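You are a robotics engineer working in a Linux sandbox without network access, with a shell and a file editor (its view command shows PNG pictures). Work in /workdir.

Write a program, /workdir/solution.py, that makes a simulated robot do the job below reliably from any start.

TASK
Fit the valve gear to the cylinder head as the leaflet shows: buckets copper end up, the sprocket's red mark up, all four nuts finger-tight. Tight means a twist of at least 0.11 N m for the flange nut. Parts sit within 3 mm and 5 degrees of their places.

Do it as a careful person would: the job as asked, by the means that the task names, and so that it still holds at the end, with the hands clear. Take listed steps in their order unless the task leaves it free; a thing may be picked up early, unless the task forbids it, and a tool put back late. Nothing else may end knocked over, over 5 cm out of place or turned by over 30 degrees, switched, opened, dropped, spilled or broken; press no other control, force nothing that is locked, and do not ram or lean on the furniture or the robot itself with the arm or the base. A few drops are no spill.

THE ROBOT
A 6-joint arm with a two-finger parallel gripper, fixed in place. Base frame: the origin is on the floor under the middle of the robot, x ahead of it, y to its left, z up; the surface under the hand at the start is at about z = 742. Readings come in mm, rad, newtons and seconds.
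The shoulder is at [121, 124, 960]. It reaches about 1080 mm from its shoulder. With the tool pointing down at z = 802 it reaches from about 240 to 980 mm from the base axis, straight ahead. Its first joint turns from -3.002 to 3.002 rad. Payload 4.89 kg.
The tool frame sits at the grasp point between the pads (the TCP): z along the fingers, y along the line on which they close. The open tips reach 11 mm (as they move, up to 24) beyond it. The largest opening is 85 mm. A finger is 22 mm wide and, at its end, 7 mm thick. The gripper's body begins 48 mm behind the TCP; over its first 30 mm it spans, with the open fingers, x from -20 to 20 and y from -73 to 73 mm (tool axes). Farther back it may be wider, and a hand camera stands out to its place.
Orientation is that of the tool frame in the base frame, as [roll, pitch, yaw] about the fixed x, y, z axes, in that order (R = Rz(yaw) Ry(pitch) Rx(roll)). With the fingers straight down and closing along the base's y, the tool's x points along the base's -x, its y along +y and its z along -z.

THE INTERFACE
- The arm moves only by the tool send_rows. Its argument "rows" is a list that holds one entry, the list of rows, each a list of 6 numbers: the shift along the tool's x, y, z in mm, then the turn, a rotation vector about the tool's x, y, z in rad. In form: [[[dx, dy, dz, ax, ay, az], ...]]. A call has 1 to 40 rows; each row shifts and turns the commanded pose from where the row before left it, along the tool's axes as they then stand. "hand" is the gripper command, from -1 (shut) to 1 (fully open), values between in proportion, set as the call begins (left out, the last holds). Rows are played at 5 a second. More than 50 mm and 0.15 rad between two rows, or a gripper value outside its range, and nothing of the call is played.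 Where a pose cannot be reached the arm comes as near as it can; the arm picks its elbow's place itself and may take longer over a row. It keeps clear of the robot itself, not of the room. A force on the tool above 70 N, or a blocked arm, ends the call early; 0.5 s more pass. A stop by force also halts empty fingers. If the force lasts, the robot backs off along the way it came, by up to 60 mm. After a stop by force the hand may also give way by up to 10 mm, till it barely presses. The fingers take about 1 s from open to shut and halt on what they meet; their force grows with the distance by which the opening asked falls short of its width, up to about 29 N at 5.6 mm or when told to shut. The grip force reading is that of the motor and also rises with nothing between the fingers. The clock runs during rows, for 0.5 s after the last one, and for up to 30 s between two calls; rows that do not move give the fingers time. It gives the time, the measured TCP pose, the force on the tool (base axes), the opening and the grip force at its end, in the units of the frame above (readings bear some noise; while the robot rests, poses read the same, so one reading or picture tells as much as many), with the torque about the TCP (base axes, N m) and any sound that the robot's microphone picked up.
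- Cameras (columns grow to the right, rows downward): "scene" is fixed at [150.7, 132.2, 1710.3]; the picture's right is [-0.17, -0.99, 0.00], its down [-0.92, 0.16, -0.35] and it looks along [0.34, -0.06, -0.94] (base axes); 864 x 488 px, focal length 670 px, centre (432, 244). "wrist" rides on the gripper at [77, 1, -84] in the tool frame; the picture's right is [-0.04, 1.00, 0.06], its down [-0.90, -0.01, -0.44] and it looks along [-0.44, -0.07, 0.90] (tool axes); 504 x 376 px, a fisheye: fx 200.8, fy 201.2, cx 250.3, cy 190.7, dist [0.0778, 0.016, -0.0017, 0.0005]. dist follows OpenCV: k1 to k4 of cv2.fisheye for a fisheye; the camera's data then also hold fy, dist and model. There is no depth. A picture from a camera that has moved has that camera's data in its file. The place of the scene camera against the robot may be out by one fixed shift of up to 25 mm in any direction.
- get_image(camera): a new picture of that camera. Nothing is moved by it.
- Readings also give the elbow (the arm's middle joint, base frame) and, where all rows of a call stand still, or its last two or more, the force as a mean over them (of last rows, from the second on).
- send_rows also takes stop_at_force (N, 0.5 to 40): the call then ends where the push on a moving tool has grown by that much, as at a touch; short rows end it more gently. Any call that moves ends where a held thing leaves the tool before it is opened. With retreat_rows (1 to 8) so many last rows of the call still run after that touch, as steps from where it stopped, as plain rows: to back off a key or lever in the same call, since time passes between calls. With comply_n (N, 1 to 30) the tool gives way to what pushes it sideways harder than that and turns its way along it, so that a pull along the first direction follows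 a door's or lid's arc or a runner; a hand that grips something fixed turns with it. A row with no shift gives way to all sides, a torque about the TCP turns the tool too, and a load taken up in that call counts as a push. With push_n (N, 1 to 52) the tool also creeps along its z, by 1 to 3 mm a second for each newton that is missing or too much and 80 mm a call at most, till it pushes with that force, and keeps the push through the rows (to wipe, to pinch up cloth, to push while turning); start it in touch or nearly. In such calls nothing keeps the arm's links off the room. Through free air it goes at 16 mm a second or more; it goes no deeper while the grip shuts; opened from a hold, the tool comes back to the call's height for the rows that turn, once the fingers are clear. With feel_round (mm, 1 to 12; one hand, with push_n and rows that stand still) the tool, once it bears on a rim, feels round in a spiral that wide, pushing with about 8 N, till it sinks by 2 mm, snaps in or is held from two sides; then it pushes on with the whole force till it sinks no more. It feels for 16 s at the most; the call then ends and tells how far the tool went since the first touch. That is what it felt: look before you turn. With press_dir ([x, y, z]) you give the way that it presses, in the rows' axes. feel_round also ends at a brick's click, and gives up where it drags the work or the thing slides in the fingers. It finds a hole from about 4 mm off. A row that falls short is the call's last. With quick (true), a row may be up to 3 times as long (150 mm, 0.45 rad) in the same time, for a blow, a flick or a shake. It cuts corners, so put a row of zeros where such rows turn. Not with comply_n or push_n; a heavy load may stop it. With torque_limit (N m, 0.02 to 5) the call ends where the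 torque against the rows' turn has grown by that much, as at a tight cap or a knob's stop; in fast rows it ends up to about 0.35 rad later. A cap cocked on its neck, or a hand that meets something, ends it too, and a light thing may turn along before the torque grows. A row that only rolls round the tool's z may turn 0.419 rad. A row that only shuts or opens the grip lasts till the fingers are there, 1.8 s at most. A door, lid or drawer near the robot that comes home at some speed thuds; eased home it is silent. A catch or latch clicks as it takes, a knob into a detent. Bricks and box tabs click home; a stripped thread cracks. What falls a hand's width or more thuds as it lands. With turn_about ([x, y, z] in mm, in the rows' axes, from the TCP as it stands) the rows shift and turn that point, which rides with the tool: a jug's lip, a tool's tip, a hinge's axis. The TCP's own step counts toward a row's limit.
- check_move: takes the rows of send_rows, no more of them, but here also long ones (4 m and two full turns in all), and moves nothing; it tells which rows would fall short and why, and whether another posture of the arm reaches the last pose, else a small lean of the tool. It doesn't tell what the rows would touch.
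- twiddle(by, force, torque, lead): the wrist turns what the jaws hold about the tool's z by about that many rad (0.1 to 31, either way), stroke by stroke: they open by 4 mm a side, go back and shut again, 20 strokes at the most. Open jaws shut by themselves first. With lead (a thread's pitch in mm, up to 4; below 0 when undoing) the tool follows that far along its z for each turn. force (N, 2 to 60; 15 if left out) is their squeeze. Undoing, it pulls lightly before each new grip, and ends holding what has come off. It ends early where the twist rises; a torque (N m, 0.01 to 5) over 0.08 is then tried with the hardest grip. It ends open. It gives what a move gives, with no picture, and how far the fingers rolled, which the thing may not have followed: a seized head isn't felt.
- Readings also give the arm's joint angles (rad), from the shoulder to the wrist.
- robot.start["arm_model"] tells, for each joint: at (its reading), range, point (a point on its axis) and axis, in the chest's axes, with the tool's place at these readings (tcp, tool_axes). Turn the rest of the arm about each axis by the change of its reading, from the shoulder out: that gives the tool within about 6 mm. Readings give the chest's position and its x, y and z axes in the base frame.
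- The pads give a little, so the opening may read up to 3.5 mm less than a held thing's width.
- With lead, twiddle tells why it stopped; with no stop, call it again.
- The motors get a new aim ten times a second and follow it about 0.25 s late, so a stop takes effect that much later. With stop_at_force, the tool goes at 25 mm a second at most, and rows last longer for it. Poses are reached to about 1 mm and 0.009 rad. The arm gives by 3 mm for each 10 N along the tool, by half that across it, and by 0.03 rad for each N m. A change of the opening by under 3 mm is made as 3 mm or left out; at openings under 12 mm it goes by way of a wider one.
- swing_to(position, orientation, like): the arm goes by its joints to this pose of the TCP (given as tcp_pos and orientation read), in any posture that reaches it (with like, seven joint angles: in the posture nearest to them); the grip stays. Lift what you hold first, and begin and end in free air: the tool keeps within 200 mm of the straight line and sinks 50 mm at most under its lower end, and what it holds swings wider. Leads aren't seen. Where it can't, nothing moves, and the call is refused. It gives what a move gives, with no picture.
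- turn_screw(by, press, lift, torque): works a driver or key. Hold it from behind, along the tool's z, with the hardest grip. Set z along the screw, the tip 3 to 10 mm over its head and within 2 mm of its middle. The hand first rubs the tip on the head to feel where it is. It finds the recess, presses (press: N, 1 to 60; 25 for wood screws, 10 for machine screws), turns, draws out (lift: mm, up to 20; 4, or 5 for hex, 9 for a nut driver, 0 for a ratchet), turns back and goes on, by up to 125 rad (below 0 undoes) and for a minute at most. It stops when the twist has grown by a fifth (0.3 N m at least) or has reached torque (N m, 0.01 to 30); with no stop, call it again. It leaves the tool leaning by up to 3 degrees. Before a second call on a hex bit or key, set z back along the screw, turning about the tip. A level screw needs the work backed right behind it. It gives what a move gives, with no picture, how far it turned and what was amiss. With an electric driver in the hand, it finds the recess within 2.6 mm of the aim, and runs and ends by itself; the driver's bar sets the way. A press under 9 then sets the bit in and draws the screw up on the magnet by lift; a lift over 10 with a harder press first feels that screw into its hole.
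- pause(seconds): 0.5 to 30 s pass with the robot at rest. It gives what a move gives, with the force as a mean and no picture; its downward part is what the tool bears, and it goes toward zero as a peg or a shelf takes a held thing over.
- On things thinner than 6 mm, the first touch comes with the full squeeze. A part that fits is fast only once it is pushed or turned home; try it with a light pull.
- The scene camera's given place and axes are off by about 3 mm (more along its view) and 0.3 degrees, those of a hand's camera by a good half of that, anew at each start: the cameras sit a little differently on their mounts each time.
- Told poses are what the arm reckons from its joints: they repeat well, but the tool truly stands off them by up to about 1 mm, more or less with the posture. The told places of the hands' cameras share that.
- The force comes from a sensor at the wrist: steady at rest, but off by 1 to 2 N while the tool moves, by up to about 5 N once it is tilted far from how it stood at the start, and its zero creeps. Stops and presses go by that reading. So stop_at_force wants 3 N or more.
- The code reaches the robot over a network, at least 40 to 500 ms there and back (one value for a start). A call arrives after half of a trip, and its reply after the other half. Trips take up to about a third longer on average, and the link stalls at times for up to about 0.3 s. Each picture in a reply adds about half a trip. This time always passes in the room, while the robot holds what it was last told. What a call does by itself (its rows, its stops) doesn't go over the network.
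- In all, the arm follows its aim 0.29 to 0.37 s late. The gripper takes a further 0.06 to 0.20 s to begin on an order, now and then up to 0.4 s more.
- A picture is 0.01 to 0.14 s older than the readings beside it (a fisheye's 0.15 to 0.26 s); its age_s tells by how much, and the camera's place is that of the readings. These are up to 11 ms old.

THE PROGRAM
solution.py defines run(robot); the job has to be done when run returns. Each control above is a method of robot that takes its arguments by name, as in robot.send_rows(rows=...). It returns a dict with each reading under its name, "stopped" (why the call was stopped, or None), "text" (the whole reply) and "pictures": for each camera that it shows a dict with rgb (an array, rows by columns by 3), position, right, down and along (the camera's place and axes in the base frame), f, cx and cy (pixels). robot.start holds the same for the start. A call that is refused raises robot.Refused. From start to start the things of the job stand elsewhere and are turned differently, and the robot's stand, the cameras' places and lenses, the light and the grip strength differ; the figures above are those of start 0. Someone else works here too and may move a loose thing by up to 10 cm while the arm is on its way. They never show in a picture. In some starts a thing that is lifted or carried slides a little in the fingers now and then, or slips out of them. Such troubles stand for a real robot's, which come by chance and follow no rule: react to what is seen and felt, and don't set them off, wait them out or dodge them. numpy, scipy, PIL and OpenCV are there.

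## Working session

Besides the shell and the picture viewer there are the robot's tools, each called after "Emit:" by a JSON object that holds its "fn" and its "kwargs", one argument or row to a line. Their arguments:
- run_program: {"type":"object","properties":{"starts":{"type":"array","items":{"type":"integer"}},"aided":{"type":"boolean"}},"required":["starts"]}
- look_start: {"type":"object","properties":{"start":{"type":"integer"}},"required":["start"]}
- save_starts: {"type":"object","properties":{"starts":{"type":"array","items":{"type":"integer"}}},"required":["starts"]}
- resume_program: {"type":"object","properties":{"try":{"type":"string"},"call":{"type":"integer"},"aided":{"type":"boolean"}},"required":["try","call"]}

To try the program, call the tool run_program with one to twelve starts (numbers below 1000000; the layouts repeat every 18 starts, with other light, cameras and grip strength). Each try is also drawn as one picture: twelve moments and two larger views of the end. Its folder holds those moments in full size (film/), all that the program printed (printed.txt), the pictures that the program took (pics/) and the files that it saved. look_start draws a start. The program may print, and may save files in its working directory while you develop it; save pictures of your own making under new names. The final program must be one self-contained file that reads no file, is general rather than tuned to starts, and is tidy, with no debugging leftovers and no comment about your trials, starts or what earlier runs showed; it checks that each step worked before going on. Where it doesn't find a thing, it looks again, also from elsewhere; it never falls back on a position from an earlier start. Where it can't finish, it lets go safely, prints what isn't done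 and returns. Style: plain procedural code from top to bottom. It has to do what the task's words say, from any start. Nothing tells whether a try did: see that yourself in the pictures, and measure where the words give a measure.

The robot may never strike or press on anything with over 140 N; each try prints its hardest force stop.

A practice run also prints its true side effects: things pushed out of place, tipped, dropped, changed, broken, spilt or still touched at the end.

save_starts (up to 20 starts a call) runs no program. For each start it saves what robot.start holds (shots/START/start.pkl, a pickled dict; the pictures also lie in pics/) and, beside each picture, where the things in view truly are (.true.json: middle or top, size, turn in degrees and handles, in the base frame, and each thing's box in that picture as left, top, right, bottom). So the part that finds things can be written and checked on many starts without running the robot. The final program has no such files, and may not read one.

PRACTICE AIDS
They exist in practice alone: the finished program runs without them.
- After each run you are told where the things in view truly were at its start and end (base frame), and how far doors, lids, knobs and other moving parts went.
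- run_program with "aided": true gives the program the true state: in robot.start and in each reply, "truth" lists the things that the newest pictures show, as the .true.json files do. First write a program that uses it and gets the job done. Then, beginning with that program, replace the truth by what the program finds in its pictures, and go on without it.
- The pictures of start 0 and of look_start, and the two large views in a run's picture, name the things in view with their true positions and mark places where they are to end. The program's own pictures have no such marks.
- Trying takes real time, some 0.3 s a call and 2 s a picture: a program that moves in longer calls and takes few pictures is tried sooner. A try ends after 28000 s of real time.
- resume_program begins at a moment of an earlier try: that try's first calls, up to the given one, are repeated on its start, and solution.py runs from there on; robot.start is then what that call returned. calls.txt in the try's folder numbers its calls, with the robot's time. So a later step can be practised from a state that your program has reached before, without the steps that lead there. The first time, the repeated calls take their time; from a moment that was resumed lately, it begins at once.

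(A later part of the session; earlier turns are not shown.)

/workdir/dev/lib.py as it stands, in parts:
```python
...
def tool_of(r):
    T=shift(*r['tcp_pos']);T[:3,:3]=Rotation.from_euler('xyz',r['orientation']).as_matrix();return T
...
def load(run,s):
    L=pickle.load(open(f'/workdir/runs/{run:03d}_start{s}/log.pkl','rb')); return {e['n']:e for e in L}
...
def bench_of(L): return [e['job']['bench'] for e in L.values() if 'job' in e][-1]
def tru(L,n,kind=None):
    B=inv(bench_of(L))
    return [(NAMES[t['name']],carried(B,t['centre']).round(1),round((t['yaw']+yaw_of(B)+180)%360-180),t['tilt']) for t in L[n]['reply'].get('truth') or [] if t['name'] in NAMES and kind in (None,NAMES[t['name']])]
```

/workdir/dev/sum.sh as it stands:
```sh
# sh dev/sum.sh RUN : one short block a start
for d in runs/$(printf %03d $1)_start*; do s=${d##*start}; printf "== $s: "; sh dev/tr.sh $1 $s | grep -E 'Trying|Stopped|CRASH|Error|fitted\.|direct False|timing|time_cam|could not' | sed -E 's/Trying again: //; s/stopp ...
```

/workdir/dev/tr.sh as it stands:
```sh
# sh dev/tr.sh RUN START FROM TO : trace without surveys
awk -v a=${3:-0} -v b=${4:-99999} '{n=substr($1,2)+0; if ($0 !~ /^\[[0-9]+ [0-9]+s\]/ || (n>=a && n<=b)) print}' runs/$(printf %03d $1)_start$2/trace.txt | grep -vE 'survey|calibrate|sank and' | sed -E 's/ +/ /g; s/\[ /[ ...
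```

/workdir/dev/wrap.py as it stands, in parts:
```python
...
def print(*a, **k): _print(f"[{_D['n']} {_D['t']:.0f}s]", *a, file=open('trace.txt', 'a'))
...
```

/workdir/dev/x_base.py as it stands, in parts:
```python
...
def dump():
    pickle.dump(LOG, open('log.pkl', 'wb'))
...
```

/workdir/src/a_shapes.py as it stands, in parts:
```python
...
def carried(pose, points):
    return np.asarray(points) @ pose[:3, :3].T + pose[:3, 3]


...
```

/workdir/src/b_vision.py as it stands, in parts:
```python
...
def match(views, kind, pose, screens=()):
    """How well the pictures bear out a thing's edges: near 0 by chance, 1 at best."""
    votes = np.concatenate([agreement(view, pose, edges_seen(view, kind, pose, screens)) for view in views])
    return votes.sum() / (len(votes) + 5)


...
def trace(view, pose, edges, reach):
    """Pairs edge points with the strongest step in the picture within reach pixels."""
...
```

Emit:
{"fn": "run_program", "kwargs": {
  "starts": [100,101,102,103,104,105,106,107,108,109]
}}

```text
start 100: the program ran to its end; ended at 958 s after 430 calls; force stops 0; side effects: none; picture: runs/017_start100/film.png
truly, at the start (base frame, mm): tappet bucket middle [550.0, -77.0, 746.0], turned 127.0 degrees; tappet bucket middle [605.0, -201.0, 746.0], turned -147.0 degrees; tappet bucket middle [691.0, -190.0, 746.0], turned -83.0 degrees; tappet bucket middle [505.0, -196.0, 746.0], turned -28.0 degrees; camshaft middle [447.0, -86.0, 751.0], turned 45.0 degrees; bearing cap middle [364.0, -515.0, 742.0], turned -55.0 degrees; bearing cap middle [251.0, -445.0, 742.0], turned 29.0 degrees; oil pipe middle [486.0, -121.0, 766.0], turned -133.0 degrees; flange nut middle [259.0, -343.0, 740.0], turned -45.0 degrees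; flange nut middle [143.0, -481.0, 740.0], turned -144.0 degrees; flange nut middle [346.0, -378.0, 740.0], turned -37.0 degrees; flange nut middle [197.0, -375.0, 740.0], turned -99.0 degrees; valve gear leaflet middle [614.0, -520.0, 865.0], turned -141.0 degrees; scrap tray middle [209.0, -618.0, 748.0], turned -148.0 degrees
truly, at the end (base frame, mm): tappet bucket middle [470.0, -351.0, 780.0], turned 9.0 degrees; tappet bucket middle [504.0, -315.0, 780.0], turned 104.0 degrees; tappet bucket middle [436.0, -388.0, 780.0], turned 172.0 degrees; tappet bucket middle [403.0, -425.0, 780.0], turned -121.0 degrees; camshaft middle [447.0, -86.0, 751.0], turned 45.0 degrees; bearing cap middle [364.0, -515.0, 742.0], turned -55.0 degrees; bearing cap middle [251.0, -445.0, 742.0], turned 29.0 degrees; oil pipe middle [464.0, -143.0, 744.0], turned 90.0 degrees; flange nut middle [259.0, -343.0, 740.0], turned -45.0 degrees; flange nut middle [143.0, -481.0, 740.0], turned -144.0 degrees; flange nut middle [346.0, -378.0, 740.0], turned -37.0 degrees; flange nut middle [197.0, -375.0, 740.0], turned -99.0 degrees; valve gear leaflet middle [614.0, -520.0, 865.0], turned -141.0 degrees; scrap tray middle [209.0, -618.0, 748.0], turned -148.0 degrees

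start 101: the program ran to its end; ended at 957 s after 533 calls; force stops 0; side effects: cam bucket0 on the floor; picture: runs/017_start101/film.png
truly, at the start (base frame, mm): tappet bucket middle [439.0, -268.0, 761.0], turned -42.0 degrees; tappet bucket middle [351.0, -309.0, 761.0], turned 3.0 degrees; tappet bucket middle [631.0, -483.0, 761.0], turned 34.0 degrees; tappet bucket middle [540.0, -329.0, 761.0], turned 49.0 degrees; camshaft middle [263.0, -432.0, 767.0], turned -120.0 degrees; bearing cap middle [367.0, -686.0, 757.0], turned -94.0 degrees; bearing cap middle [243.0, -623.0, 757.0], turned -11.0 degrees; oil pipe middle [505.0, -258.0, 781.0], turned -137.0 degrees; flange nut middle [318.0, -569.0, 755.0], turned -12.0 degrees; flange nut middle [382.0, -444.0, 755.0], turned -172.0 degrees; flange nut middle [542.0, -368.0, 755.0], turned -52.0 degrees; flange nut middle [302.0, -691.0, 755.0], turned 173.0 degrees; filter cover middle [7.0, -736.0, 783.0], turned -100.0 degrees; scrap tray middle [142.0, -752.0, 763.0], turned -177.0 degrees; sealing collar middle [-92.0, -742.0, 752.0], turned -129.0 degrees
truly, at the end (base frame, mm): tappet bucket middle [376.0, -39.0, 21.0], turned -7.0 degrees; tappet bucket middle [508.0, -452.0, 795.0], turned -73.0 degrees; tappet bucket middle [434.0, -519.0, 795.0], turned -58.0 degrees; tappet bucket middle [471.0, -486.0, 795.0], turned -25.0 degrees; camshaft middle [263.0, -432.0, 767.0], turned -120.0 degrees; bearing cap middle [367.0, -686.0, 757.0], turned -94.0 degrees; bearing cap middle [243.0, -623.0, 757.0], turned -11.0 degrees; oil pipe middle [505.0, -258.0, 781.0], turned -137.0 degrees; flange nut middle [318.0, -569.0, 755.0], turned -12.0 degrees; flange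 nut middle [382.0, -444.0, 755.0], turned -172.0 degrees; flange nut middle [542.0, -368.0, 755.0], turned -52.0 degrees; flange nut middle [302.0, -691.0, 755.0], turned 173.0 degrees; valve gear leaflet middle [578.0, -744.0, 881.0], turned -137.0 degrees

start 102: the program ran to its end; ended at 1415 s after 384 calls; force stops 0; side effects: none; picture: runs/017_start102/film.png
truly, at the start (base frame, mm): tappet bucket middle [603.0, -232.0, 758.0], turned -165.0 degrees; tappet bucket middle [211.0, -470.0, 758.0], turned 125.0 degrees; tappet bucket middle [523.0, -273.0, 758.0], turned -145.0 degrees; tappet bucket middle [375.0, -372.0, 758.0], turned -39.0 degrees; camshaft middle [647.0, -355.0, 763.0], turned -145.0 degrees; bearing cap middle [487.0, -502.0, 753.0], turned 113.0 degrees; bearing cap middle [327.0, -769.0, 753.0], turned 101.0 degrees; oil pipe middle [474.0, -214.0, 777.0], turned -139.0 degrees; flange nut middle [326.0, -417.0, 751.0], turned -126.0 degrees; flange nut middle [432.0, -553.0, 751.0], turned 23.0 degrees; flange nut middle [294.0, -528.0, 751.0], turned 133.0 degrees; flange nut middle [373.0, -600.0, 751.0], turned 55.0 degrees; scrap tray middle [100.0, -654.0, 759.0], turned -117.0 degrees
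truly, at the end (base frame, mm): tappet bucket middle [471.0, -408.0, 792.0], turned 92.0 degrees; tappet bucket middle [357.0, -506.0, 792.0], turned 78.0 degrees; tappet bucket middle [395.0, -474.0, 792.0], turned -127.0 degrees; camshaft middle [406.0, -465.0, 818.0], turned -139.0 degrees; bearing cap middle [376.0, -490.0, 827.0], turned 41.0 degrees; bearing cap middle [452.0, -425.0, 827.0], turned -139.0 degrees; oil pipe middle [443.0, -490.0, 811.0], turned 41.0 degrees; flange nut middle [361.0, -472.0, 843.0], turned -141.0 degrees; flange nut middle [436.0, -406.0, 843.0], turned 36.0 degrees; flange nut middle [392.0, -508.0, 843.0], turned 28.0 degrees; flange nut middle [468.0, -443.0, 843.0], turned 75.0 degrees; valve gear leaflet middle [639.0, -617.0, 877.0], turned -143.0 degrees; scrap tray middle [100.0, -654.0, 759.0], turned -117.0 degrees

start 103: the program ran to its end; ended at 1266 s after 313 calls; force stops 0; side effects: none; picture: runs/017_start103/film.png
truly, at the start (base frame, mm): tappet bucket middle [574.0, -297.0, 746.0], turned -60.0 degrees; tappet bucket middle [483.0, -174.0, 746.0], turned 161.0 degrees; tappet bucket middle [554.0, -350.0, 746.0], turned 67.0 degrees; tappet bucket middle [437.0, -201.0, 746.0], turned -153.0 degrees; camshaft middle [314.0, -246.0, 766.0], turned -134.0 degrees; bearing cap middle [262.0, -434.0, 741.0], turned -76.0 degrees; bearing cap middle [347.0, -300.0, 741.0], turned 138.0 degrees; oil pipe middle [453.0, -114.0, 765.0], turned -134.0 degrees; flange nut middle [185.0, -432.0, 739.0], turned -86.0 degrees; flange nut middle [250.0, -394.0, 739.0], turned 150.0 degrees; flange nut middle [202.0, -390.0, 739.0], turned 154.0 degrees; flange nut middle [295.0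, -605.0, 739.0], turned -59.0 degrees; valve gear leaflet middle [562.0, -592.0, 865.0], turned -125.0 degrees; scrap tray middle [178.0, -654.0, 747.0], turned -177.0 degrees
truly, at the end (base frame, mm): tappet bucket middle [468.0, -308.0, 780.0], turned -136.0 degrees; tappet bucket middle [399.0, -380.0, 780.0], turned 35.0 degrees; tappet bucket middle [433.0, -345.0, 780.0], turned -24.0 degrees; tappet bucket middle [365.0, -416.0, 780.0], turned 127.0 degrees; camshaft middle [408.0, -371.0, 806.0], turned -134.0 degrees; bearing cap middle [382.0, -399.0, 815.0], turned -134.0 degrees; bearing cap middle [450.0, -326.0, 815.0], turned -134.0 degrees; oil pipe middle [448.0, -393.0, 799.0], turned 46.0 degrees; flange nut middle [399.0, -415.0, 831.0], turned -49.0 degrees; flange nut middle [364.0, -382.0, 831.0], turned 165.0 degrees; flange nut middle [468.0, -343.0, 831.0], turned -168.0 degrees; flange nut middle [434.0, -310.0, 831.0], turned -14.0 degrees; valve gear leaflet middle [562.0, -592.0, 865.0], turned -125.0 degrees; scrap tray middle [178.0, -654.0, 747.0], turned -177.0 degrees

start 104: the program ran to its end; ended at 1580 s after 479 calls; force stops 0; side effects: none; picture: runs/017_start104/film.png
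truly, at the start (base frame, mm): tappet bucket middle [466.0, -192.0, 752.0], turned -120.0 degrees; tappet bucket middle [223.0, -539.0, 752.0], turned 115.0 degrees; tappet bucket middle [528.0, -286.0, 752.0], turned -162.0 degrees; tappet bucket middle [452.0, -467.0, 752.0], turned -132.0 degrees; camshaft middle [211.0, -308.0, 758.0], turned 49.0 degrees; bearing cap middle [342.0, -588.0, 748.0], turned -10.0 degrees; bearing cap middle [189.0, -506.0, 748.0], turned -36.0 degrees; oil pipe middle [401.0, -201.0, 772.0], turned -136.0 degrees; flange nut middle [46.0, -513.0, 746.0], turned -60.0 degrees; flange nut middle [124.0, -423.0, 746.0], turned -145.0 degrees; flange nut middle [175.0, -593.0, 746.0], turned 52.0 degrees; flange nut middle [82.0, -483.0, 746.0], turned -116.0 degrees
truly, at the end (base frame, mm): tappet bucket middle [409.0, -395.0, 786.0], turned 134.0 degrees; tappet bucket middle [372.0, -429.0, 786.0], turned 105.0 degrees; tappet bucket middle [300.0, -499.0, 786.0], turned 141.0 degrees; camshaft middle [347.0, -455.0, 813.0], turned -136.0 degrees; bearing cap middle [391.0, -413.0, 822.0], turned 44.0 degrees; bearing cap middle [319.0, -482.0, 822.0], turned -136.0 degrees; oil pipe middle [385.0, -479.0, 806.0], turned -136.0 degrees; flange nut middle [302.0, -465.0, 838.0], turned -18.0 degrees; flange nut middle [335.0, -499.0, 838.0], turned -88.0 degrees; flange nut middle [374.0, -395.0, 838.0], turned 98.0 degrees; flange nut middle [407.0, -430.0, 838.0], turned -89.0 degrees; valve gear leaflet middle [572.0, -603.0, 872.0], turned -139.0 degrees

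start 105: the program ran to its end; ended at 1541 s after 465 calls; force stops 0; side effects: none; picture: runs/017_start105/film.png
truly, at the start (base frame, mm): tappet bucket middle [587.0, -355.0, 754.0], turned -109.0 degrees; tappet bucket middle [531.0, -180.0, 754.0], turned -137.0 degrees; tappet bucket middle [706.0, -264.0, 754.0], turned -48.0 degrees; tappet bucket middle [629.0, -416.0, 754.0], turned -31.0 degrees; camshaft middle [354.0, -358.0, 775.0], turned -132.0 degrees; bearing cap middle [295.0, -545.0, 750.0], turned 25.0 degrees; bearing cap middle [407.0, -810.0, 750.0], turned 90.0 degrees; oil pipe middle [488.0, -222.0, 774.0], turned -132.0 degrees; flange nut middle [152.0, -518.0, 748.0], turned 158.0 degrees; flange nut middle [377.0, -428.0, 748.0], turned 86.0 degrees; flange nut middle [147.0, -575.0, 748.0], turned -158.0 degrees; flange nut middle [234.0, -523.0, 748.0], turned -156.0 degrees; filter cover middle [4.0, -722.0, 776.0], turned -160.0 degrees; scrap tray middle [218.0, -775.0, 756.0], turned -165.0 degrees
truly, at the end (base frame, mm): tappet bucket middle [510.0, -415.0, 788.0], turned 160.0 degrees; tappet bucket middle [444.0, -490.0, 788.0], turned 58.0 degrees; tappet bucket middle [411.0, -528.0, 788.0], turned -67.0 degrees; camshaft middle [453.0, -480.0, 814.0], turned -132.0 degrees; bearing cap middle [494.0, -434.0, 824.0], turned 48.0 degrees; bearing cap middle [427.0, -509.0, 824.0], turned 48.0 degrees; oil pipe middle [493.0, -501.0, 808.0], turned -132.0 degrees; flange nut middle [409.0, -493.0, 840.0], turned -133.0 degrees; flange nut middle [512.0, -450.0, 840.0], turned 74.0 degrees; flange nut middle [476.0, -418.0, 840.0], turned -103.0 degrees; flange nut middle [445.0, -525.0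, 840.0], turned -122.0 degrees; valve gear leaflet middle [635.0, -633.0, 873.0], turned -127.0 degrees; scrap tray middle [218.0, -775.0, 756.0], turned -165.0 degrees

start 106: the program ran to its end; ended at 1552 s after 383 calls; force stops 0; side effects: none; picture: runs/017_start106/film.png
truly, at the start (base frame, mm): tappet bucket middle [614.0, -199.0, 753.0], turned -65.0 degrees; tappet bucket middle [435.0, -152.0, 753.0], turned 46.0 degrees; tappet bucket middle [567.0, -56.0, 753.0], turned -53.0 degrees; tappet bucket middle [557.0, -225.0, 753.0], turned -171.0 degrees; camshaft middle [262.0, -222.0, 758.0], turned 35.0 degrees; bearing cap middle [301.0, -484.0, 749.0], turned 49.0 degrees; bearing cap middle [415.0, -643.0, 749.0], turned -170.0 degrees; oil pipe middle [473.0, -93.0, 773.0], turned -131.0 degrees; flange nut middle [441.0, -238.0, 747.0], turned -74.0 degrees; flange nut middle [526.0, -379.0, 747.0], turned 119.0 degrees; flange nut middle [337.0, -436.0, 747.0], turned -66.0 degrees; flange nut middle [234.0, -451.0, 747.0], turned -159.0 degrees; scrap tray middle [200.0, -558.0, 755.0], turned -128.0 degrees; filter cover middle [39.0, -560.0, 775.0], turned -147.0 degrees; valve gear leaflet middle [626.0, -486.0, 872.0], turned -131.0 degrees; filter leaflet middle [268.0, -888.0, 872.0], turned -121.0 degrees
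truly, at the end (base frame, mm): tappet bucket middle [496.0, -285.0, 787.0], turned -166.0 degrees; tappet bucket middle [430.0, -361.0, 787.0], turned -3.0 degrees; tappet bucket middle [397.0, -398.0, 787.0], turned -163.0 degrees; tappet bucket middle [463.0, -323.0, 787.0], turned 103.0 degrees; camshaft middle [439.0, -350.0, 813.0], turned -131.0 degrees; bearing cap middle [479.0, -304.0, 823.0], turned 49.0 degrees; bearing cap middle [414.0, -380.0, 823.0], turned 48.0 degrees; oil pipe middle [480.0, -371.0, 807.0], turned 49.0 degrees; flange nut middle [432.0, -395.0, 839.0], turned -83.0 degrees; flange nut middle [396.0, -364.0, 839.0], turned 107.0 degrees; flange nut middle [498.0, -320.0, 839.0], turned -143.0 degrees; flange nut middle [462.0, -288.0, 839.0], turned -114.0 degrees; valve gear leaflet middle [631.0, -485.0, 872.0], turned -131.0 degrees; scrap tray middle [200.0, -558.0, 755.0], turned -128.0 degrees

start 107: the program ran to its end; ended at 1793 s after 581 calls; force stops 0; side effects: none; picture: runs/017_start107/film.png
truly, at the start (base frame, mm): tappet bucket middle [522.0, -190.0, 751.0], turned -129.0 degrees; tappet bucket middle [509.0, -299.0, 751.0], turned -109.0 degrees; tappet bucket middle [629.0, -242.0, 751.0], turned -161.0 degrees; tappet bucket middle [653.0, -295.0, 751.0], turned 63.0 degrees; camshaft middle [338.0, -327.0, 772.0], turned -132.0 degrees; bearing cap middle [296.0, -582.0, 747.0], turned 36.0 degrees; bearing cap middle [215.0, -516.0, 747.0], turned -156.0 degrees; oil pipe middle [473.0, -191.0, 771.0], turned -132.0 degrees; flange nut middle [512.0, -523.0, 745.0], turned -37.0 degrees; flange nut middle [222.0, -615.0, 745.0], turned -96.0 degrees; flange nut middle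 [443.0, -604.0, 745.0], turned -60.0 degrees; flange nut middle [388.0, -633.0, 745.0], turned -97.0 degrees; large yellow gear middle [579.0, -131.0, 745.0], turned -105.0 degrees; large red gear middle [602.0, -53.0, 745.0], turned -119.0 degrees; chain sprocket middle [730.0, -109.0, 745.0], turned -173.0 degrees; pillar nut middle [734.0, -208.0, 745.0], turned -131.0 degrees
truly, at the end (base frame, mm): tappet bucket middle [395.0, -496.0, 785.0], turned 176.0 degrees; tappet bucket middle [494.0, -384.0, 785.0], turned 91.0 degrees; tappet bucket middle [461.0, -421.0, 785.0], turned -31.0 degrees; camshaft middle [437.0, -448.0, 812.0], turned -132.0 degrees; bearing cap middle [478.0, -403.0, 821.0], turned 48.0 degrees; bearing cap middle [411.0, -477.0, 821.0], turned -132.0 degrees; oil pipe middle [478.0, -469.0, 805.0], turned 48.0 degrees; flange nut middle [460.0, -387.0, 837.0], turned -17.0 degrees; flange nut middle [393.0, -461.0, 837.0], turned -43.0 degrees; flange nut middle [496.0, -419.0, 837.0], turned -3.0 degrees; flange nut middle [429.0, -493.0, 837.0], turned -125.0 degrees; valve gear leaflet middle [636.0, -616.0, 871.0], turned -137.0 degrees; scrap tray middle [208.0, -716.0, 753.0], turned -113.0 degrees

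start 108: the program ran to its end; ended at 1383 s after 364 calls; force stops 0; side effects: none; picture: runs/017_start108/film.png
truly, at the start (base frame, mm): tappet bucket middle [509.0, 284.0, 755.0], turned -87.0 degrees; tappet bucket middle [339.0, 176.0, 755.0], turned 149.0 degrees; tappet bucket middle [642.0, 319.0, 755.0], turned 133.0 degrees; tappet bucket middle [405.0, 224.0, 755.0], turned -165.0 degrees; camshaft middle [260.0, 168.0, 760.0], turned -79.0 degrees; bearing cap middle [342.0, -166.0, 750.0], turned 178.0 degrees; bearing cap middle [533.0, -149.0, 750.0], turned -120.0 degrees; oil pipe middle [337.0, 257.0, 774.0], turned -84.0 degrees; flange nut middle [464.0, -211.0, 748.0], turned -178.0 degrees; flange nut middle [382.0, 32.0, 748.0], turned 95.0 degrees; flange nut middle [519.0, -83.0, 748.0], turned 90.0 degrees; flange nut middle [360.0, -50.0, 748.0], turned 104.0 degrees; scrap tray middle [497.0, -323.0, 756.0], turned -48.0 degrees; filter cover middle [366.0, -365.0, 776.0], turned -105.0 degrees; sealing collar middle [393.0, -443.0, 746.0], turned -144.0 degrees; valve gear leaflet middle [758.0, 54.0, 874.0], turned -100.0 degrees
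truly, at the end (base frame, mm): tappet bucket middle [494.0, 142.0, 789.0], turned 170.0 degrees; tappet bucket middle [498.0, 92.0, 789.0], turned 59.0 degrees; tappet bucket middle [508.0, -7.0, 789.0], turned 29.0 degrees; tappet bucket middle [503.0, 42.0, 789.0], turned 88.0 degrees; camshaft middle [502.0, 56.0, 815.0], turned -84.0 degrees; bearing cap middle [496.0, 117.0, 824.0], turned -85.0 degrees; bearing cap middle [506.0, 17.0, 824.0], turned -84.0 degrees; oil pipe middle [545.0, 72.0, 808.0], turned 96.0 degrees; flange nut middle [520.0, 119.0, 840.0], turned -156.0 degrees; flange nut middle [530.0, 20.0, 840.0], turned 84.0 degrees; flange nut middle [482.0, 15.0, 840.0], turned 18.0 degrees; flange nut middle [472.0, 115.0, 840.0], turned 154.0 degrees; valve gear leaflet middle [758.0, 54.0, 874.0], turned -100.0 degrees; scrap tray middle [497.0, -323.0, 756.0], turned -48.0 degrees

start 109: the program ran to its end; ended at 1333 s after 345 calls; force stops 0; side effects: none; picture: runs/017_start109/film.png
truly, at the start (base frame, mm): tappet bucket middle [573.0, -349.0, 755.0], turned -143.0 degrees; tappet bucket middle [335.0, -184.0, 755.0], turned 130.0 degrees; tappet bucket middle [655.0, -289.0, 755.0], turned 137.0 degrees; tappet bucket middle [593.0, -218.0, 755.0], turned -132.0 degrees; camshaft middle [341.0, -291.0, 775.0], turned -136.0 degrees; bearing cap middle [209.0, -469.0, 750.0], turned 27.0 degrees; bearing cap middle [308.0, -656.0, 750.0], turned -43.0 degrees; oil pipe middle [485.0, -165.0, 774.0], turned -136.0 degrees; flange nut middle [341.0, -374.0, 748.0], turned 170.0 degrees; flange nut middle [305.0, -558.0, 748.0], turned -131.0 degrees; flange nut middle [181.0, -393.0, 748.0],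 turned -137.0 degrees; flange nut middle [473.0, -502.0, 748.0], turned -151.0 degrees; large red gear middle [610.0, -22.0, 748.0], turned -174.0 degrees; large yellow gear middle [622.0, -135.0, 748.0], turned 173.0 degrees; large blue gear middle [759.0, 36.0, 748.0], turned 165.0 degrees; chain sprocket middle [743.0, -94.0, 749.0], turned -77.0 degrees
truly, at the end (base frame, mm): tappet bucket middle [457.0, -394.0, 789.0], turned 54.0 degrees; tappet bucket middle [385.0, -464.0, 789.0], turned 55.0 degrees; tappet bucket middle [421.0, -429.0, 789.0], turned 34.0 degrees; tappet bucket middle [493.0, -359.0, 789.0], turned 168.0 degrees; camshaft middle [431.0, -420.0, 815.0], turned -136.0 degrees; bearing cap middle [403.0, -447.0, 824.0], turned 44.0 degrees; bearing cap middle [475.0, -376.0, 824.0], turned 44.0 degrees; oil pipe middle [470.0, -443.0, 808.0], turned 44.0 degrees; flange nut middle [386.0, -429.0, 840.0], turned 159.0 degrees; flange nut middle [492.0, -394.0, 840.0], turned -89.0 degrees; flange nut middle [420.0, -464.0, 840.0], turned -107.0 degrees; flange nut middle [458.0, -360.0, 840.0], turned 10.0 degrees; valve gear leaflet middle [646.0, -552.0, 874.0], turned -132.0 degrees; scrap tray middle [173.0, -622.0, 756.0], turned -130.0 degrees
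```

```bash
cd /workdir; sh dev/sum.sh 17 1200
```

```text
== 100: [101] bucket is not where it was [168] DROP [213] plan pipe 90 w 46 room 18.1 [227] DROP [277] no pipe is to be seen [327] no pipe is to be seen [377] no pipe is to be seen [427] no pipe is to be seen [429] Stopped: a pipe could not be fitted Not fitted: 1 x pipe, 1 x camshaft, 2 x cap, 4 x nut. 

== 101: [98] DROP [218] no bucket is to be seen [262] no bucket is to be seen [334] no bucket is to be seen [396] no bucket is to be seen [463] no bucket is to be seen [530] no bucket is to be seen [532] Stopped: a bucket could not be fitted Not fitted: 1 x bucket, 1 x pipe, 1 x camshaft, 2 x cap, 4 x nut. 

== 102: [60] bucket is not where it was [196] roll 14.1 0.75 [206] roll -0.8 0.75 [208] plan cap 8 w 66 room 7.0 [383] roll -0.9 0.78 [383] fitted. 

== 103: [160] roll -2.2 0.73 [170] roll -0.1 0.73 [312] roll -0.2 0.75 [312] fitted. 

== 104: [162] roll 17.7 0.63 [172] roll 0.2 0.69 [207] DROP [243] plan cap 171 w 18 room 2.6 [274] plan cap 36 w 66 room 20.0 [390] DROP [478] roll -0.1 0.7 [478] fitted. 

== 105: [83] DROP [149] plan bucket 158 w 27 room 20.0 [177] plan bucket 16 w 26 room 17.3 [306] roll -1.6 0.71 [454] roll -2.8 0.77 [464] roll -0.6 0.74 [464] fitted. 

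== 106: [168] roll 6.0 0.71 [178] roll -0.0 0.71 [200] plan cap 5 w 66 room 7.5 [327] plan nut 15 w 15 room 4.0 [382] roll -0.2 0.72 [382] fitted. 

== 107: [40] bucket is not where it was [123] DROP [188] plan bucket 69 w 26 room 0.3 [281] roll -1.1 0.75 [292] DROP [427] DROP [497] plan nut 168 w 15 room 20.0 [524] plan nut 16 w 15 room 20.0 [580] roll -0.9 0.77 [580] fitted. 

== 108: [200] roll 14.7 0.74 [210] roll -0.7 0.73 [363] roll -0.4 0.75 [363] fitted. 

== 109: [40] bucket is not where it was [197] roll -0.6 0.7 [334] roll -1.7 0.71 [344] roll -0.3 0.72 [344] fitted. 
```

```bash
cd /workdir && sh dev/tr.sh 17 100 160 330; sh dev/tr.sh 17 101 80 130; cat dev/pics.py dev/seq.py; ls runs/017_start100 runs/017_start100/film | head -30
```

```text
[167] pick pipe at [-204.9 -144.9 -19] held [-0.49 0.03 39.57] gap 12.0
[168] stop: send_rows stopped in row 5: the held thing left the tool; the commanded pose is F [0.4, 0.1, -0.1] gap 0.0
[168] Trying again: stopped in row 5: the held thing left the tool; the commanded pose is now the measured one
[212] examine pipe [-196 -98.2 -44.1] [89.8 1.4 177.3] -> [-197.2 -98.8 -46.2] [87.5 -0.4 177] 1.00
[213] plan pipe direct False cost 90 w 46 take [-196.1 -79.8 -28.9 -0.9 0.1 -0] give [-205 -161.3 1.2 0.6 0 0] room 18.1
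[222] pick pipe at [-198.6 -98.3 -46.1] held [-3.95 0.35 26.53] gap 45.2
[224] held_now pipe d [-1.06 0.03 -0.88] turn [0.5 -0.3 0]
[227] stop: send_rows stopped in row 4: the held thing left the tool; the commanded pose is F [-2.0, -0.2, -0.4] gap 8.8
[227] Trying again: stopped in row 4: the held thing left the tool; the commanded pose is now the measured one
[277] Trying again: no pipe is to be seen
[327] Trying again: no pipe is to be seen
[86] press bucket True 1.6
[88] plan bucket direct True cost 12 w 26 take [-149.1 -182.8 -12.7 0 0 0.3] give [25 0 25.5 0 0 -1.6] room 17.8
[97] pick bucket at [-148.6 -182.6 -38.5] held [-0.18 -0.22 26.43] gap 25.6
[98] stop: send_rows stopped in row 9: the held thing left the tool; the commanded pose is F [0.8, 0.4, 0.0] gap 0.0
[98] Trying again: stopped in row 9: the held thing left the tool; the commanded pose is now the measured one
# python3 dev/pics.py RUN START FROM TO x y z [half]  : crops round a bench point
exec(open('/workdir/dev/lib.py').read())
run,s,a,b=map(int,sys.argv[1:5]); P=list(map(float,sys.argv[5:8])); half=float(sys.argv[8]) if len(sys.argv)>8 else 60
L=load(run,s); ims=[]
for n in range(a,b+1):
    if n in L and 'pics' in L[n]:
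        j,v=jv(L[n]); im=crop(v,P,half,330); cv2.putText(im,str(n),(5,20),0,.6,(0,255,255),2); ims.append(im)
ims=ims[:12]; c=min(4,len(ims)); ims+=[ims[0]*0]*(-len(ims)%c)
cv2.imwrite('v/a.png',np.vstack([np.hstack(ims[i:i+c]) for i in range(0,len(ims),c)]))
# python3 dev/seq.py RUN START FROM TO
exec(open('/workdir/dev/lib.py').read())
run,s,a,b=map(int,sys.argv[1:5]); L=load(run,s); B=inv(bench_of(L))
tr={}
for l in open(f'runs/{run:03d}_start{s}/trace.txt'):
    if l.startswith('[') and l[1].isdigit(): tr.setdefault(int(l[1:].split()[0]),[]).append(l.split(']',1)[1].strip())
for n in range(a,min(b,max(L))+1):
    e=L[n]; r=e['reply']
    if 'tcp_pos' in r and e['call'] not in('get_image','check_move'):
        T=B@tool_of(r); near=sorted(tru(L,n),key=lambda t:norm(t[1]-carried(T,[0,0,22])))[:1]
        print(n,e['call'][:4],len(e['kw'].get('rows',[[]])[0]),T[:3,3].round(1),'lean',(T[:2,2]*1e3).round().astype(int),'F',(B[:3,:3]@r['ft_force']).round(1),'g',r['finger_gap'],*(near[0] if near else ()))
    for l in tr.get(n,[]): print('     ',l[:150])
runs/017_start100:
calls.txt
film
film.png
log.pkl
pics
printed.txt
solution.py
trace.txt

runs/017_start100/film:
00_0s.png
01_26s.png
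02_78s.png
03_110s.png
04_162s.png
05_218s.png
06_305s.png
07_381s.png
08_548s.png
09_678s.png
10_893s.png
11_958s.png
```

```bash
cd /workdir && python3 dev/seq.py 17 100 166 169; python3 dev/seq.py 17 100 213 229; python3 dev/seq.py 17 101 96 99; python3 dev/pics.py 17 100 222 250 -190 -145 -30 70
```

```text
166 send 1 [-204.8 -144.5   20.6] lean [3 2] F [ 0.4  0.3 -0.3] g 12.0
      pick pipe at [-204.9 -144.9  -19. ] held [-0.49  0.03 39.57] gap 12.0
168 send 33 [-204.  -144.5  125.6] lean [3 2] F [-0.3  0.2 -0.1] g 0.0
      stop: send_rows stopped in row 5: the held thing left the tool; the commanded pose is  F [0.4, 0.1, -0.1] gap 0.0
      Trying again: stopped in row 5: the held thing left the tool; the commanded pose is now the measured one
169 send 1 [-204.1 -144.5  125.6] lean [3 2] F [ 0.1  0.4 -0.3] g 8.1
      plan pipe direct False cost 90 w 46 take [-196.1  -79.8  -28.9   -0.9    0.1   -0. ] give [-205.  -161.3    1.2    0.6    0.     0. ] room 18.1
214 send 27 [-196.1  -79.2  129.6] lean [ -47 -807] F [-2.7  2.4 -0.2] g 56.8
216 send 27 [-196.9  -78.8    6.6] lean [ -62 -802] F [-3.1  2.   0.4] g 56.8
218 send 4 [-196.6  -78.5   -3.2] lean [ -68 -805] F [-3.1  2.5  0.6] g 56.8
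219 send 1 [-196.8  -79.7   -3.2] lean [ -68 -805] F [-2.9  2.3  0.4] g 56.8
220 send 18 [-197.   -79.6  -27.4] lean [ -68 -805] F [-2.7  2.3  0.3] g 56.8
221 send 1 [-197.   -79.4  -27.2] lean [ -68 -805] F [-2.7  2.6  0.8] g 45.2
      pick pipe at [-198.6  -98.3  -46.1] held [-3.95  0.35 26.53] gap 45.2
223 send 27 [-205.7 -163.4   32.7] lean [  7 558] F [ 1.2 -0.8 -1.2] g 45.2
      held_now pipe d [-1.06  0.03 -0.88] turn [ 0.5 -0.3  0. ]
225 send 6 [-204.4 -163.3   18.1] lean [-14 553] F [ 2.  -1.1 -1.2] g 45.2
226 send 19 [-204.2 -162.4   11.2] lean [-13 551] F [ 1.4 -1.5 -0.7] g 45.2
227 send 14 [-204.3 -163.6  100.7] lean [-14 555] F [ 1.5 -1.3 -0.4] g 8.8
      stop: send_rows stopped in row 4: the held thing left the tool; the commanded pose is  F [-2.0, -0.2, -0.4] gap 8.8
      Trying again: stopped in row 4: the held thing left the tool; the commanded pose is now the measured one
228 send 1 [-204.3 -163.6  100.8] lean [-14 555] F [ 1.6 -1.2 -0.6] g 16.8
229 send 6 [-204.6 -163.5  130.8] lean [-14 555] F [ 1.5 -1.1 -0.8] g 16.8
96 send 1 [-148.6 -182.2  -12. ] lean [-11  -3] F [-1.1  0.1  0. ] g 25.6
      pick bucket at [-148.6 -182.6  -38.5] held [-0.18 -0.22 26.43] gap 25.6
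98 send 23 [-103.6 -134.5  105.3] lean [-3 -6] F [-0.9  0.2  0. ] g 0.0
      stop: send_rows stopped in row 9: the held thing left the tool; the commanded pose is  F [0.8, 0.4, 0.0] gap 0.0
      Trying again: stopped in row 9: the held thing left the tool; the commanded pose is now the measured one
99 send 1 [-103.8 -134.5  105.3] lean [-3 -8] F [-0.9  0.   0. ] g 7.9
```

View /workdir/v/a.png

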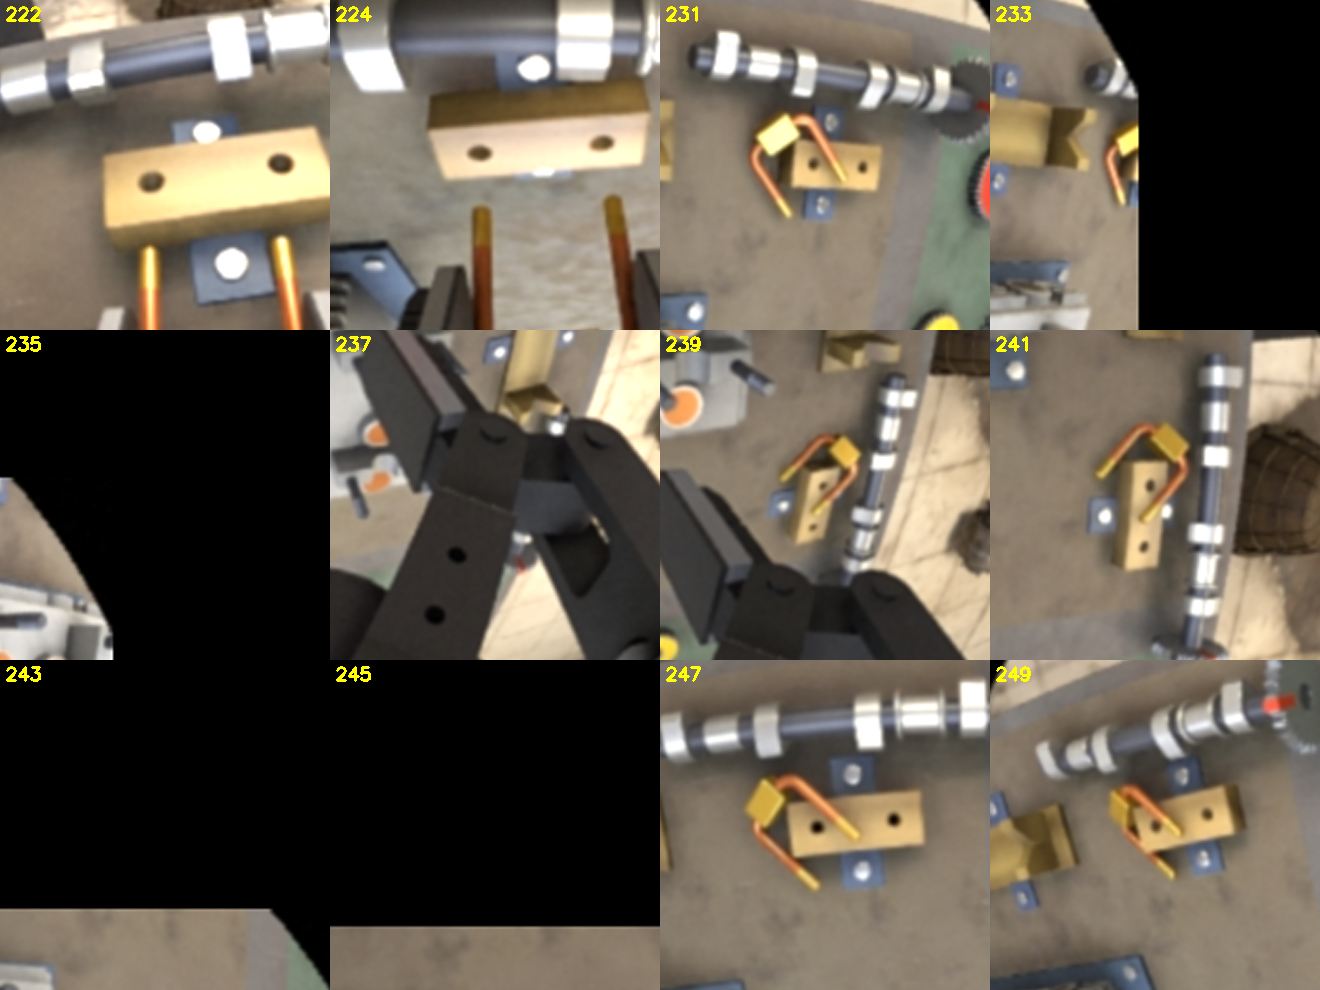

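```bash
cd /workdir && cat > dev/q.py <<'E'
exec(open('/workdir/dev/lib.py').read())
for d in sorted(glob.glob('runs/01[1-6]_start*')):
    if not os.path.exists(d+'/log.pkl'): continue
    t=open(d+'/trace.txt').read() if os.path.exists(d+'/trace.txt') else ''
    if 'left the tool' not in t: continue
    run=int(d[5:8]); s=int(d.split('start')[1]); L=load(run,s)
    try: B=inv(bench_of(L))
    except Exception: continue
    for n,e in L.items():
        r=e['reply']
        if r.get('stopped') and 'left the tool' in r['stopped'] and r.get('truth'):
            m=n-1
            while 'tcp_pos' not in L[m]['reply'] or not L[m]['reply'].get('truth'): m-=1
            T0=B@tool_of(L[m]['reply']); T=B@tool_of(r)
            c=sorted(tru(L,m),key=lambda t:norm(t[1]-carried(T0,[0,0,22])))
            if not c: continue
            k=c[0][0]; others=[x[1] for x in c[1:] if x[0]==k]
            out=[]
            for q in range(n,min(n+9,max(L))):
                if L[q]['reply'].get('truth') and 't' in L[q]['reply']:
                    cand=[x for x in tru(L,q,k) if all(norm(x[1]-o)>3 for o in others)]
                    if cand:
                        ref=out[-1][1] if out else T[:3,3]
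                        x=min(cand,key=lambda x:norm((x[1]-ref)[:2]))
                        if not out or norm(x[1]-out[-1][1])>2: out.append((L[q]['reply']['t']-r['t'],x[1],x[3]))
            print(run,s,n,k,'from',c[0][1].round(),'tool',T[:3,3].round(),' '.join(f"{a:.1f}s{b.round().astype(int)}/{c:.0f}" for a,b,c in out[:4]))
E
python3 dev/q.py 2>&1 | sed -E 's/ +/ /g; s/\[ /[/g; s/\. / /g; s/\.\]/]/g'
```

```text
11 18 39 bucket from [-166 -80 -38] tool [-141 -59 105] 0.0s[-220 -84 -39]/180
11 22 61 bucket from [87 -100 -38] tool [33 -51 105] 0.0s[45 -89 -38]/0
11 23 141 camshaft from [-14 -155 -18] tool [-9 -91 105] 0.0s[-13 -155 -18]/42
11 27 83 bucket from [-155 118 -38] tool [-91 28 105] 0.0s[-123 36 -32]/0
12 33 100 bucket from [-318 46 -37] tool [-177 28 105] 0.0s[-253 18 -38]/0
12 33 126 bucket from [-253 18 -37] tool [-194 17 105] 0.0s[-269 17 -38]/90
12 33 186 camshaft from [-14 -156 -17] tool [-13 -112 105] 0.0s[-12 -155 -17]/69
13 14 62 bucket from [158 -25 -37] tool [155 -25 104] 0.0s[133 -28 -35]/70
13 14 165 bucket from [-55 82 -37] tool [-57 79 104] 0.0s[-71 124 -38]/90
13 3 261 cap from [151 -159 -43] tool [120 -111 104] 0.0s[155 -118 -32]/19 1.6s[157 -108 -43]/0
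14 10 329 pipe from [-205 -145 -6] tool [-202 -127 5] 0.0s[-200 -166 -34]/107
14 14 577 nut from [268 -168 -44] tool [260 -162 105] 0.0s[266 -170 -44]/0
14 2 310 pipe from [-206 -145 -18] tool [-205 -145 85] 0.0s[-205 -144 -18]/1
14 26 223 pipe from [-272 6 -47] tool [-273 -11 -24] 0.0s[-268 25 -46]/90
15 43 50 bucket from [-166 24 -38] tool [-124 13 104] 0.0s[-171 22 -39]/90
15 48 83 bucket from [-203 -68 -38] tool [-190 -62 105] 0.0s[-166 -19 -38]/180
15 48 158 bucket from [162 -123 -38] tool [163 -123 79] 0.0s[161 -90 -38]/90
15 48 274 bucket from [161 -90 -39] tool [213 25 130] 0.0s[394 -97 -34]/90
15 48 400 bucket from [211 -139 -38] tool [78 -39 104] 0.0s[119 -175 -38]/90 1.3s[122 -176 -38]/90
15 48 637 cap from [-26 82 -42] tool [-24 84 109] 0.0s[-7 150 -43]/90
```

```bash
cd /workdir && cat dev/t15.py dev/t13.py; ls runs | tr '\n' ' '; du -sh runs; cp -r src src_017
```

```text
exec(open('/workdir/dev/lib.py').read())
import warnings; warnings.simplefilter('ignore')
SURVEY=SURVEY[:6]
cases=[(14,12,218,'bucket'),(13,14,63,'bucket'),(13,14,166,'bucket'),(14,16,43,'bucket'),(14,10,47,'bucket'),(14,2,46,'bucket'),(14,14,46,'bucket'),(14,26,174,'pipe'),(14,26,224,'pipe'),(14,10,240,'pipe'),(14,10,372,'pipe'),(14,14,232,'pipe'),(14,14,483,'nut'),(14,2,467,'cap'),(14,26,482,'camshaft'),(14,2,375,'camshaft')]
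for run,s,n,kind in cases[int(sys.argv[1])::2]:
    L=load(run,s); E=[e for e in L.values() if 'pics' in e]; F=[e for e in E if e['n']>n][:6]
    job,_=jv(F[-1]); job.things=[t for t in job.things if not t.loose]; job.first_views=[jv(e)[1] for e in E[8:14]]; V=[jv(e)[1] for e in F]
    t0=time.time(); S=changed_spots(job,V); poses=[]
    for spot in S: poses+=guesses(nearest_views(V,shift(*spot),4),kind,around(spot,25),RESTS[kind],(TABLE,TABLE+11),3)
    t1=time.time(); R=sightings(job,V,kind,poses,False) if kind!='camshaft' else sightings(job,V,kind,guesses(V,kind,AREA,RESTS[kind],count=10))
    T=[t for e in F for t in tru(L,e['n'],kind) if t[3]>20]; T=list({tuple(t[1]):t for t in T}.values())
    print(run,s,kind,len(S),f'{t1-t0:.0f}+{time.time()-t1:.0f}s',[(t[1].round(),t[3],[i for i,p in enumerate(S) if norm(p[:2]-t[1][:2])<30]) for t in T],'->',[(t.pose[:3,3].round(),round(np.degrees(np.arccos(t.pose[2,2]))),round(t.score,2)) for t in R[:3]])
exec(open('/workdir/dev/lib.py').read())
import warnings; warnings.simplefilter('ignore')
def can_reach(job,poses): return True
rng=np.random.default_rng(int(sys.argv[1])); from collections import Counter; C=Counter()
for s in (3,16,26,2,12,14)[int(sys.argv[1])%2::2]:
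    L=load(13,s); E=[e for e in L.values() if 'pics' in e]
    for kind in ('bucket','nut','cap','pipe'):
      for k in range(8):
        job,_=jv(E[14]); ths=[t for t in job.things if t.kind==kind]; thing=ths[k%len(ths)]
        for kk in list(SEATS)[:list(SEATS).index(kind)]:
            for t,st in zip([t for t in job.things if t.kind==kk],SEATS[kk]): t.pose=st
        pts=obstacles(job,thing)
        ri=rng.integers(kind=='pipe',len(RESTS[kind]))
        for _ in range(500):
            xy=thing.pose[:2,3]+rng.normal(0,35,2); onp=(abs(xy)<[124,61]).all()
            p=shift(*xy,PLATE if onp else TABLE)@turn(z=rng.uniform(0,7))@RESTS[kind][ri][0]
            o=outline_points(kind,p); low=pts[(pts[:,2]>-44)&(pts[:,2]<max(o[:,2].max(),-20))]
            if not ((abs(o[:,0])<98)&(abs(o[:,1])<54)).any() and cKDTree(low[:,:2]).query(o[:,:2])[0].min()>4 and -225<xy[1]<max(125,thing.pose[1,3]): break
        thing.pose=p; out=[]; worst=20; t0=time.time(); direct=False
        try:
            for step in range(5):
                job.detours=step; way,direct=plan(job,thing,SEATS[kind][0]); r=room(pts,way.pose@way.grip,way.width+SPARE); r2=room(pts,way.goal@way.grip,way.width+8) ; worst=min(worst,r,r2)
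                out.append(f"c{way.cost:.0f} r{r:.0f}/{r2:.0f} w{way.width} z{way.goal[2,2]:.1f}")
                if direct: break
                thing.pose=way.goal if not(kind=='nut' and is_upright(way.goal)) else shift(*way.goal[:2,3],-45)
        except Trouble as t: out.append('NO WAY')
        ok=direct and worst>-1.5; C[kind,int(ri),ok,len(out)]+=1
        if not ok: print(s,kind,ri,p[:3,3].round(),p[:3,2].round(1),' > '.join(out),f'{time.time()-t0:.0f}s')
print(sorted(C.items()))
002_start8 003_start0 004_start0 005_start0 006_start0 007_start0 008_start0 009_start10 009_start11 009_start12 009_start13 009_start14 009_start16 009_start2 009_start3 009_start5 009_start6 009_start8 009_start9 010_start1 010_start13 010_start16 010_start3 011_start18 011_start20 011_start22 011_start23 011_start24 011_start25 011_start26 011_start27 011_start29 011_start32 011_start33 011_start35 012_start26 012_start29 012_start33 012_start35 013_start12 013_start14 013_start16 013_start2 013_start26 013_start3 014_start10 014_start12 014_start14 014_start16 014_start2 014_start26 015_start40 015_start41 015_start43 015_start45 015_start47 015_start48 015_start51 015_start52 016_start36 016_start37 016_start42 016_start44 016_start49 016_start53 017_start100 017_start101 017_start102 017_start103 017_start104 017_start105 017_start106 017_start107 017_start108 017_start109 5.2G	runs
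```

```bash
cd /workdir && cat > dev/cases.py <<'E'
# collects fallen-part cases -> dev/cases/*.pkl
exec(open('/workdir/dev/lib.py').read())
import re
os.makedirs('dev/cases',exist_ok=True)
for run in map(int,sys.argv[1:]):
  for d in sorted(glob.glob(f'runs/{run:03d}_start*')):
    s=int(d.split('start')[1]); lines=[(int(l[1:].split()[0]),l) for l in open(d+'/trace.txt') if re.match(r'\[\d',l)]
    if not any('Trying again' in l and ('DROP' in l or 'left the tool' in l) for n,l in lines): continue
    L=load(run,s); E=[e for e in L.values() if 'pics' in e]
    i0=next(i for i,e in enumerate(E) if e['job']['things']); kind=None
    for n,l in lines:
        if ' plan ' in l: kind=l.split(' plan ')[1].split()[0]
        if 'Trying again' in l and ('DROP' in l or 'left the tool' in l) and kind!='camshaft':
            F=[e for e in E if e['n']>n]
            if len(F)<9: continue
            nxt=min([m for m,ll in lines if m>n and (' plan ' in ll or 'Trying' in ll)]+[99999])
            jb=F[0]['job']; others=[t['pose'][:3,3] for t in jb['things'] if t['kind']==kind and norm(t['pose']-jb['part'].pose)>1e-6]
            T=[t for e in F if e['n']<=nxt for t in tru(L,e['n'],kind) if all(norm(t[1]-o)>7 for o in others)]
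            ex=[(m,ll) for m,ll in lines if n<m<=nxt and ' examine '+kind in ll]
            if T: true=(T[-1][1],T[-1][3])
            else:
                g=[ll for m,ll in ex if 'nothing' not in ll]
                true=(np.array(g[-1].split('-> [')[1].split(']')[0].split(),float),-1) if g and run==17 else ((np.array([-174,-145,-40.]),-1) if (run,s)==(17,100) else None)
            groups=[([e for e in F if e['n']<=m][-4:],np.array(ll.split('examine '+kind+' [')[1].split(']')[0].split(),float),ll.split('->')[1].strip()) for m,ll in ex]
            pickle.dump(dict(run=run,s=s,n=n,kind=kind,first=E[i0:i0+9],now=[e for e in F if e['n']<=nxt][:15],true=true,groups=groups),open(f'dev/cases/{run}_{s}_{n}.pkl','wb'))
            print(run,s,n,kind,true,[(g[1].round(),g[2][-4:]) for g in groups])
E
python3 dev/cases.py 15 16 17 | sed -E 's/array//g; s/ +/ /g; s/\[ /[/g; s/\., /, /g; s/\.\]/]/g; s/[()]//g'
```

```text
15 43 50 bucket [-170.7, 22.2, -39. ], 90 [[-170, 22, -39], '0.80']
15 48 83 bucket [-166.5, -18.9, -38.3], 180 [[-167, -18, -40], '0.73']
15 48 158 bucket [160.6, -89.8, -38.2], 90 [[160, -90, -39], '0.84']
15 48 274 bucket [392.9, -96.2, -34. ], 90 [[-433, 277, -38], 'hing', [393, -96, -35], '0.72']
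15 48 400 bucket [122.2, -175.6, -38.3], 90 [[122, -176, -39], '0.81']
15 48 680 cap None [[143, 63, -43], '1.03']
16 36 51 bucket [-108.3, -115. , -37.7], 180 [[320, -22, -38], 'hing', [-109, -115, -39], '0.79']
16 36 262 pipe [-338.6, 34.6, -46.2], 86 [[-339, 34, -45], '1.06']
16 36 470 cap [128.3, -101.3, -43.5], 90 [[247, 251, -43], 'hing', [128, -102, -43], '0.88']
16 36 587 nut [281.1, -140.7, -43.2], 94 [[-1, 47, 25], 'hing', [149, 3, -36], '0.60']
16 36 657 nut [-94.8, -111.3, -43.7], 99 [[-1, 47, 25], 'hing', [151, 6, -33], '0.59']
16 37 48 bucket [-304.8, -32.2, -37.5], 180 [[-305, -33, -39], '0.70']
16 37 308 pipe [-136.1, -105.4, -46. ], 86 [[-169, -129, -19], 'hing', [-137, -105, -47], '1.03']
16 37 716 nut [689.8, -1066.5, -787.2], 98 [[-3, 42, 46], 'hing', [-26, 57, -45], 'hing']
16 37 787 nut [33.3, 20.1, 7.9], 98 [[-37, 58, -46], 'hing', [38, 21, 12], 'hing']
16 42 51 bucket [-361.1, 253.6, -38.8], 90 [[-389, 261, -26], 'hing', [-424, 281, -28], 'hing', [-378, 255, -27], '0.55']
16 44 48 bucket [71.2, -124.9, -38.3], 90 [[418, 214, -22], 'hing', [73, 1, 7], 'hing', [72, -132, -39], '0.73']
16 49 48 bucket [-57.3, 74.2, -38.6], 90 [[-58, 74, -40], '0.63']
16 49 245 pipe [-126.2, -365. , -759. ], 95 []
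16 53 52 bucket [-282. , -118.5, -37.2], 0 [[-282, -118, -38], '0.96']
16 53 186 pipe [59.9, 108.2, -45.9], 86 [[61, 107, -46], '1.00']
16 53 367 cap [119.5, -93.4, -42.7], 90 [[119, -93, -43], '0.95']
16 53 522 nut [1.4, 13. , 8. ], 0 [[-0, 50, 17], 'hing', [2, 13, 6], '0.87']
17 100 168 pipe [-197.2, -98.8, -46.2], -1 [[-196, -98, -44], '1.00']
17 100 227 pipe [-174, -145, -40], -1 []
17 101 98 bucket None [[74, 0, 6], 'hing']
17 104 207 cap [179. , -152. , -43.9], -1 [[179, -152, -44], '0.87']
17 104 390 nut [235.2, -145.9, -44.8], -1 [[235, -146, -45], '0.97']
17 105 83 bucket [-182.3, 20.9, -38.8], -1 [[-182, 21, -38], '0.85']
17 107 123 bucket [-137.7, -79.5, -39.5], -1 [[-137, -80, -40], '0.84']
17 107 292 cap [197.9, -17.1, -42.9], -1 [[198, -17, -43], '1.05']
17 107 427 nut [175.3, 101.4, -43.7], -1 [[175, 102, -46], '0.80']
```

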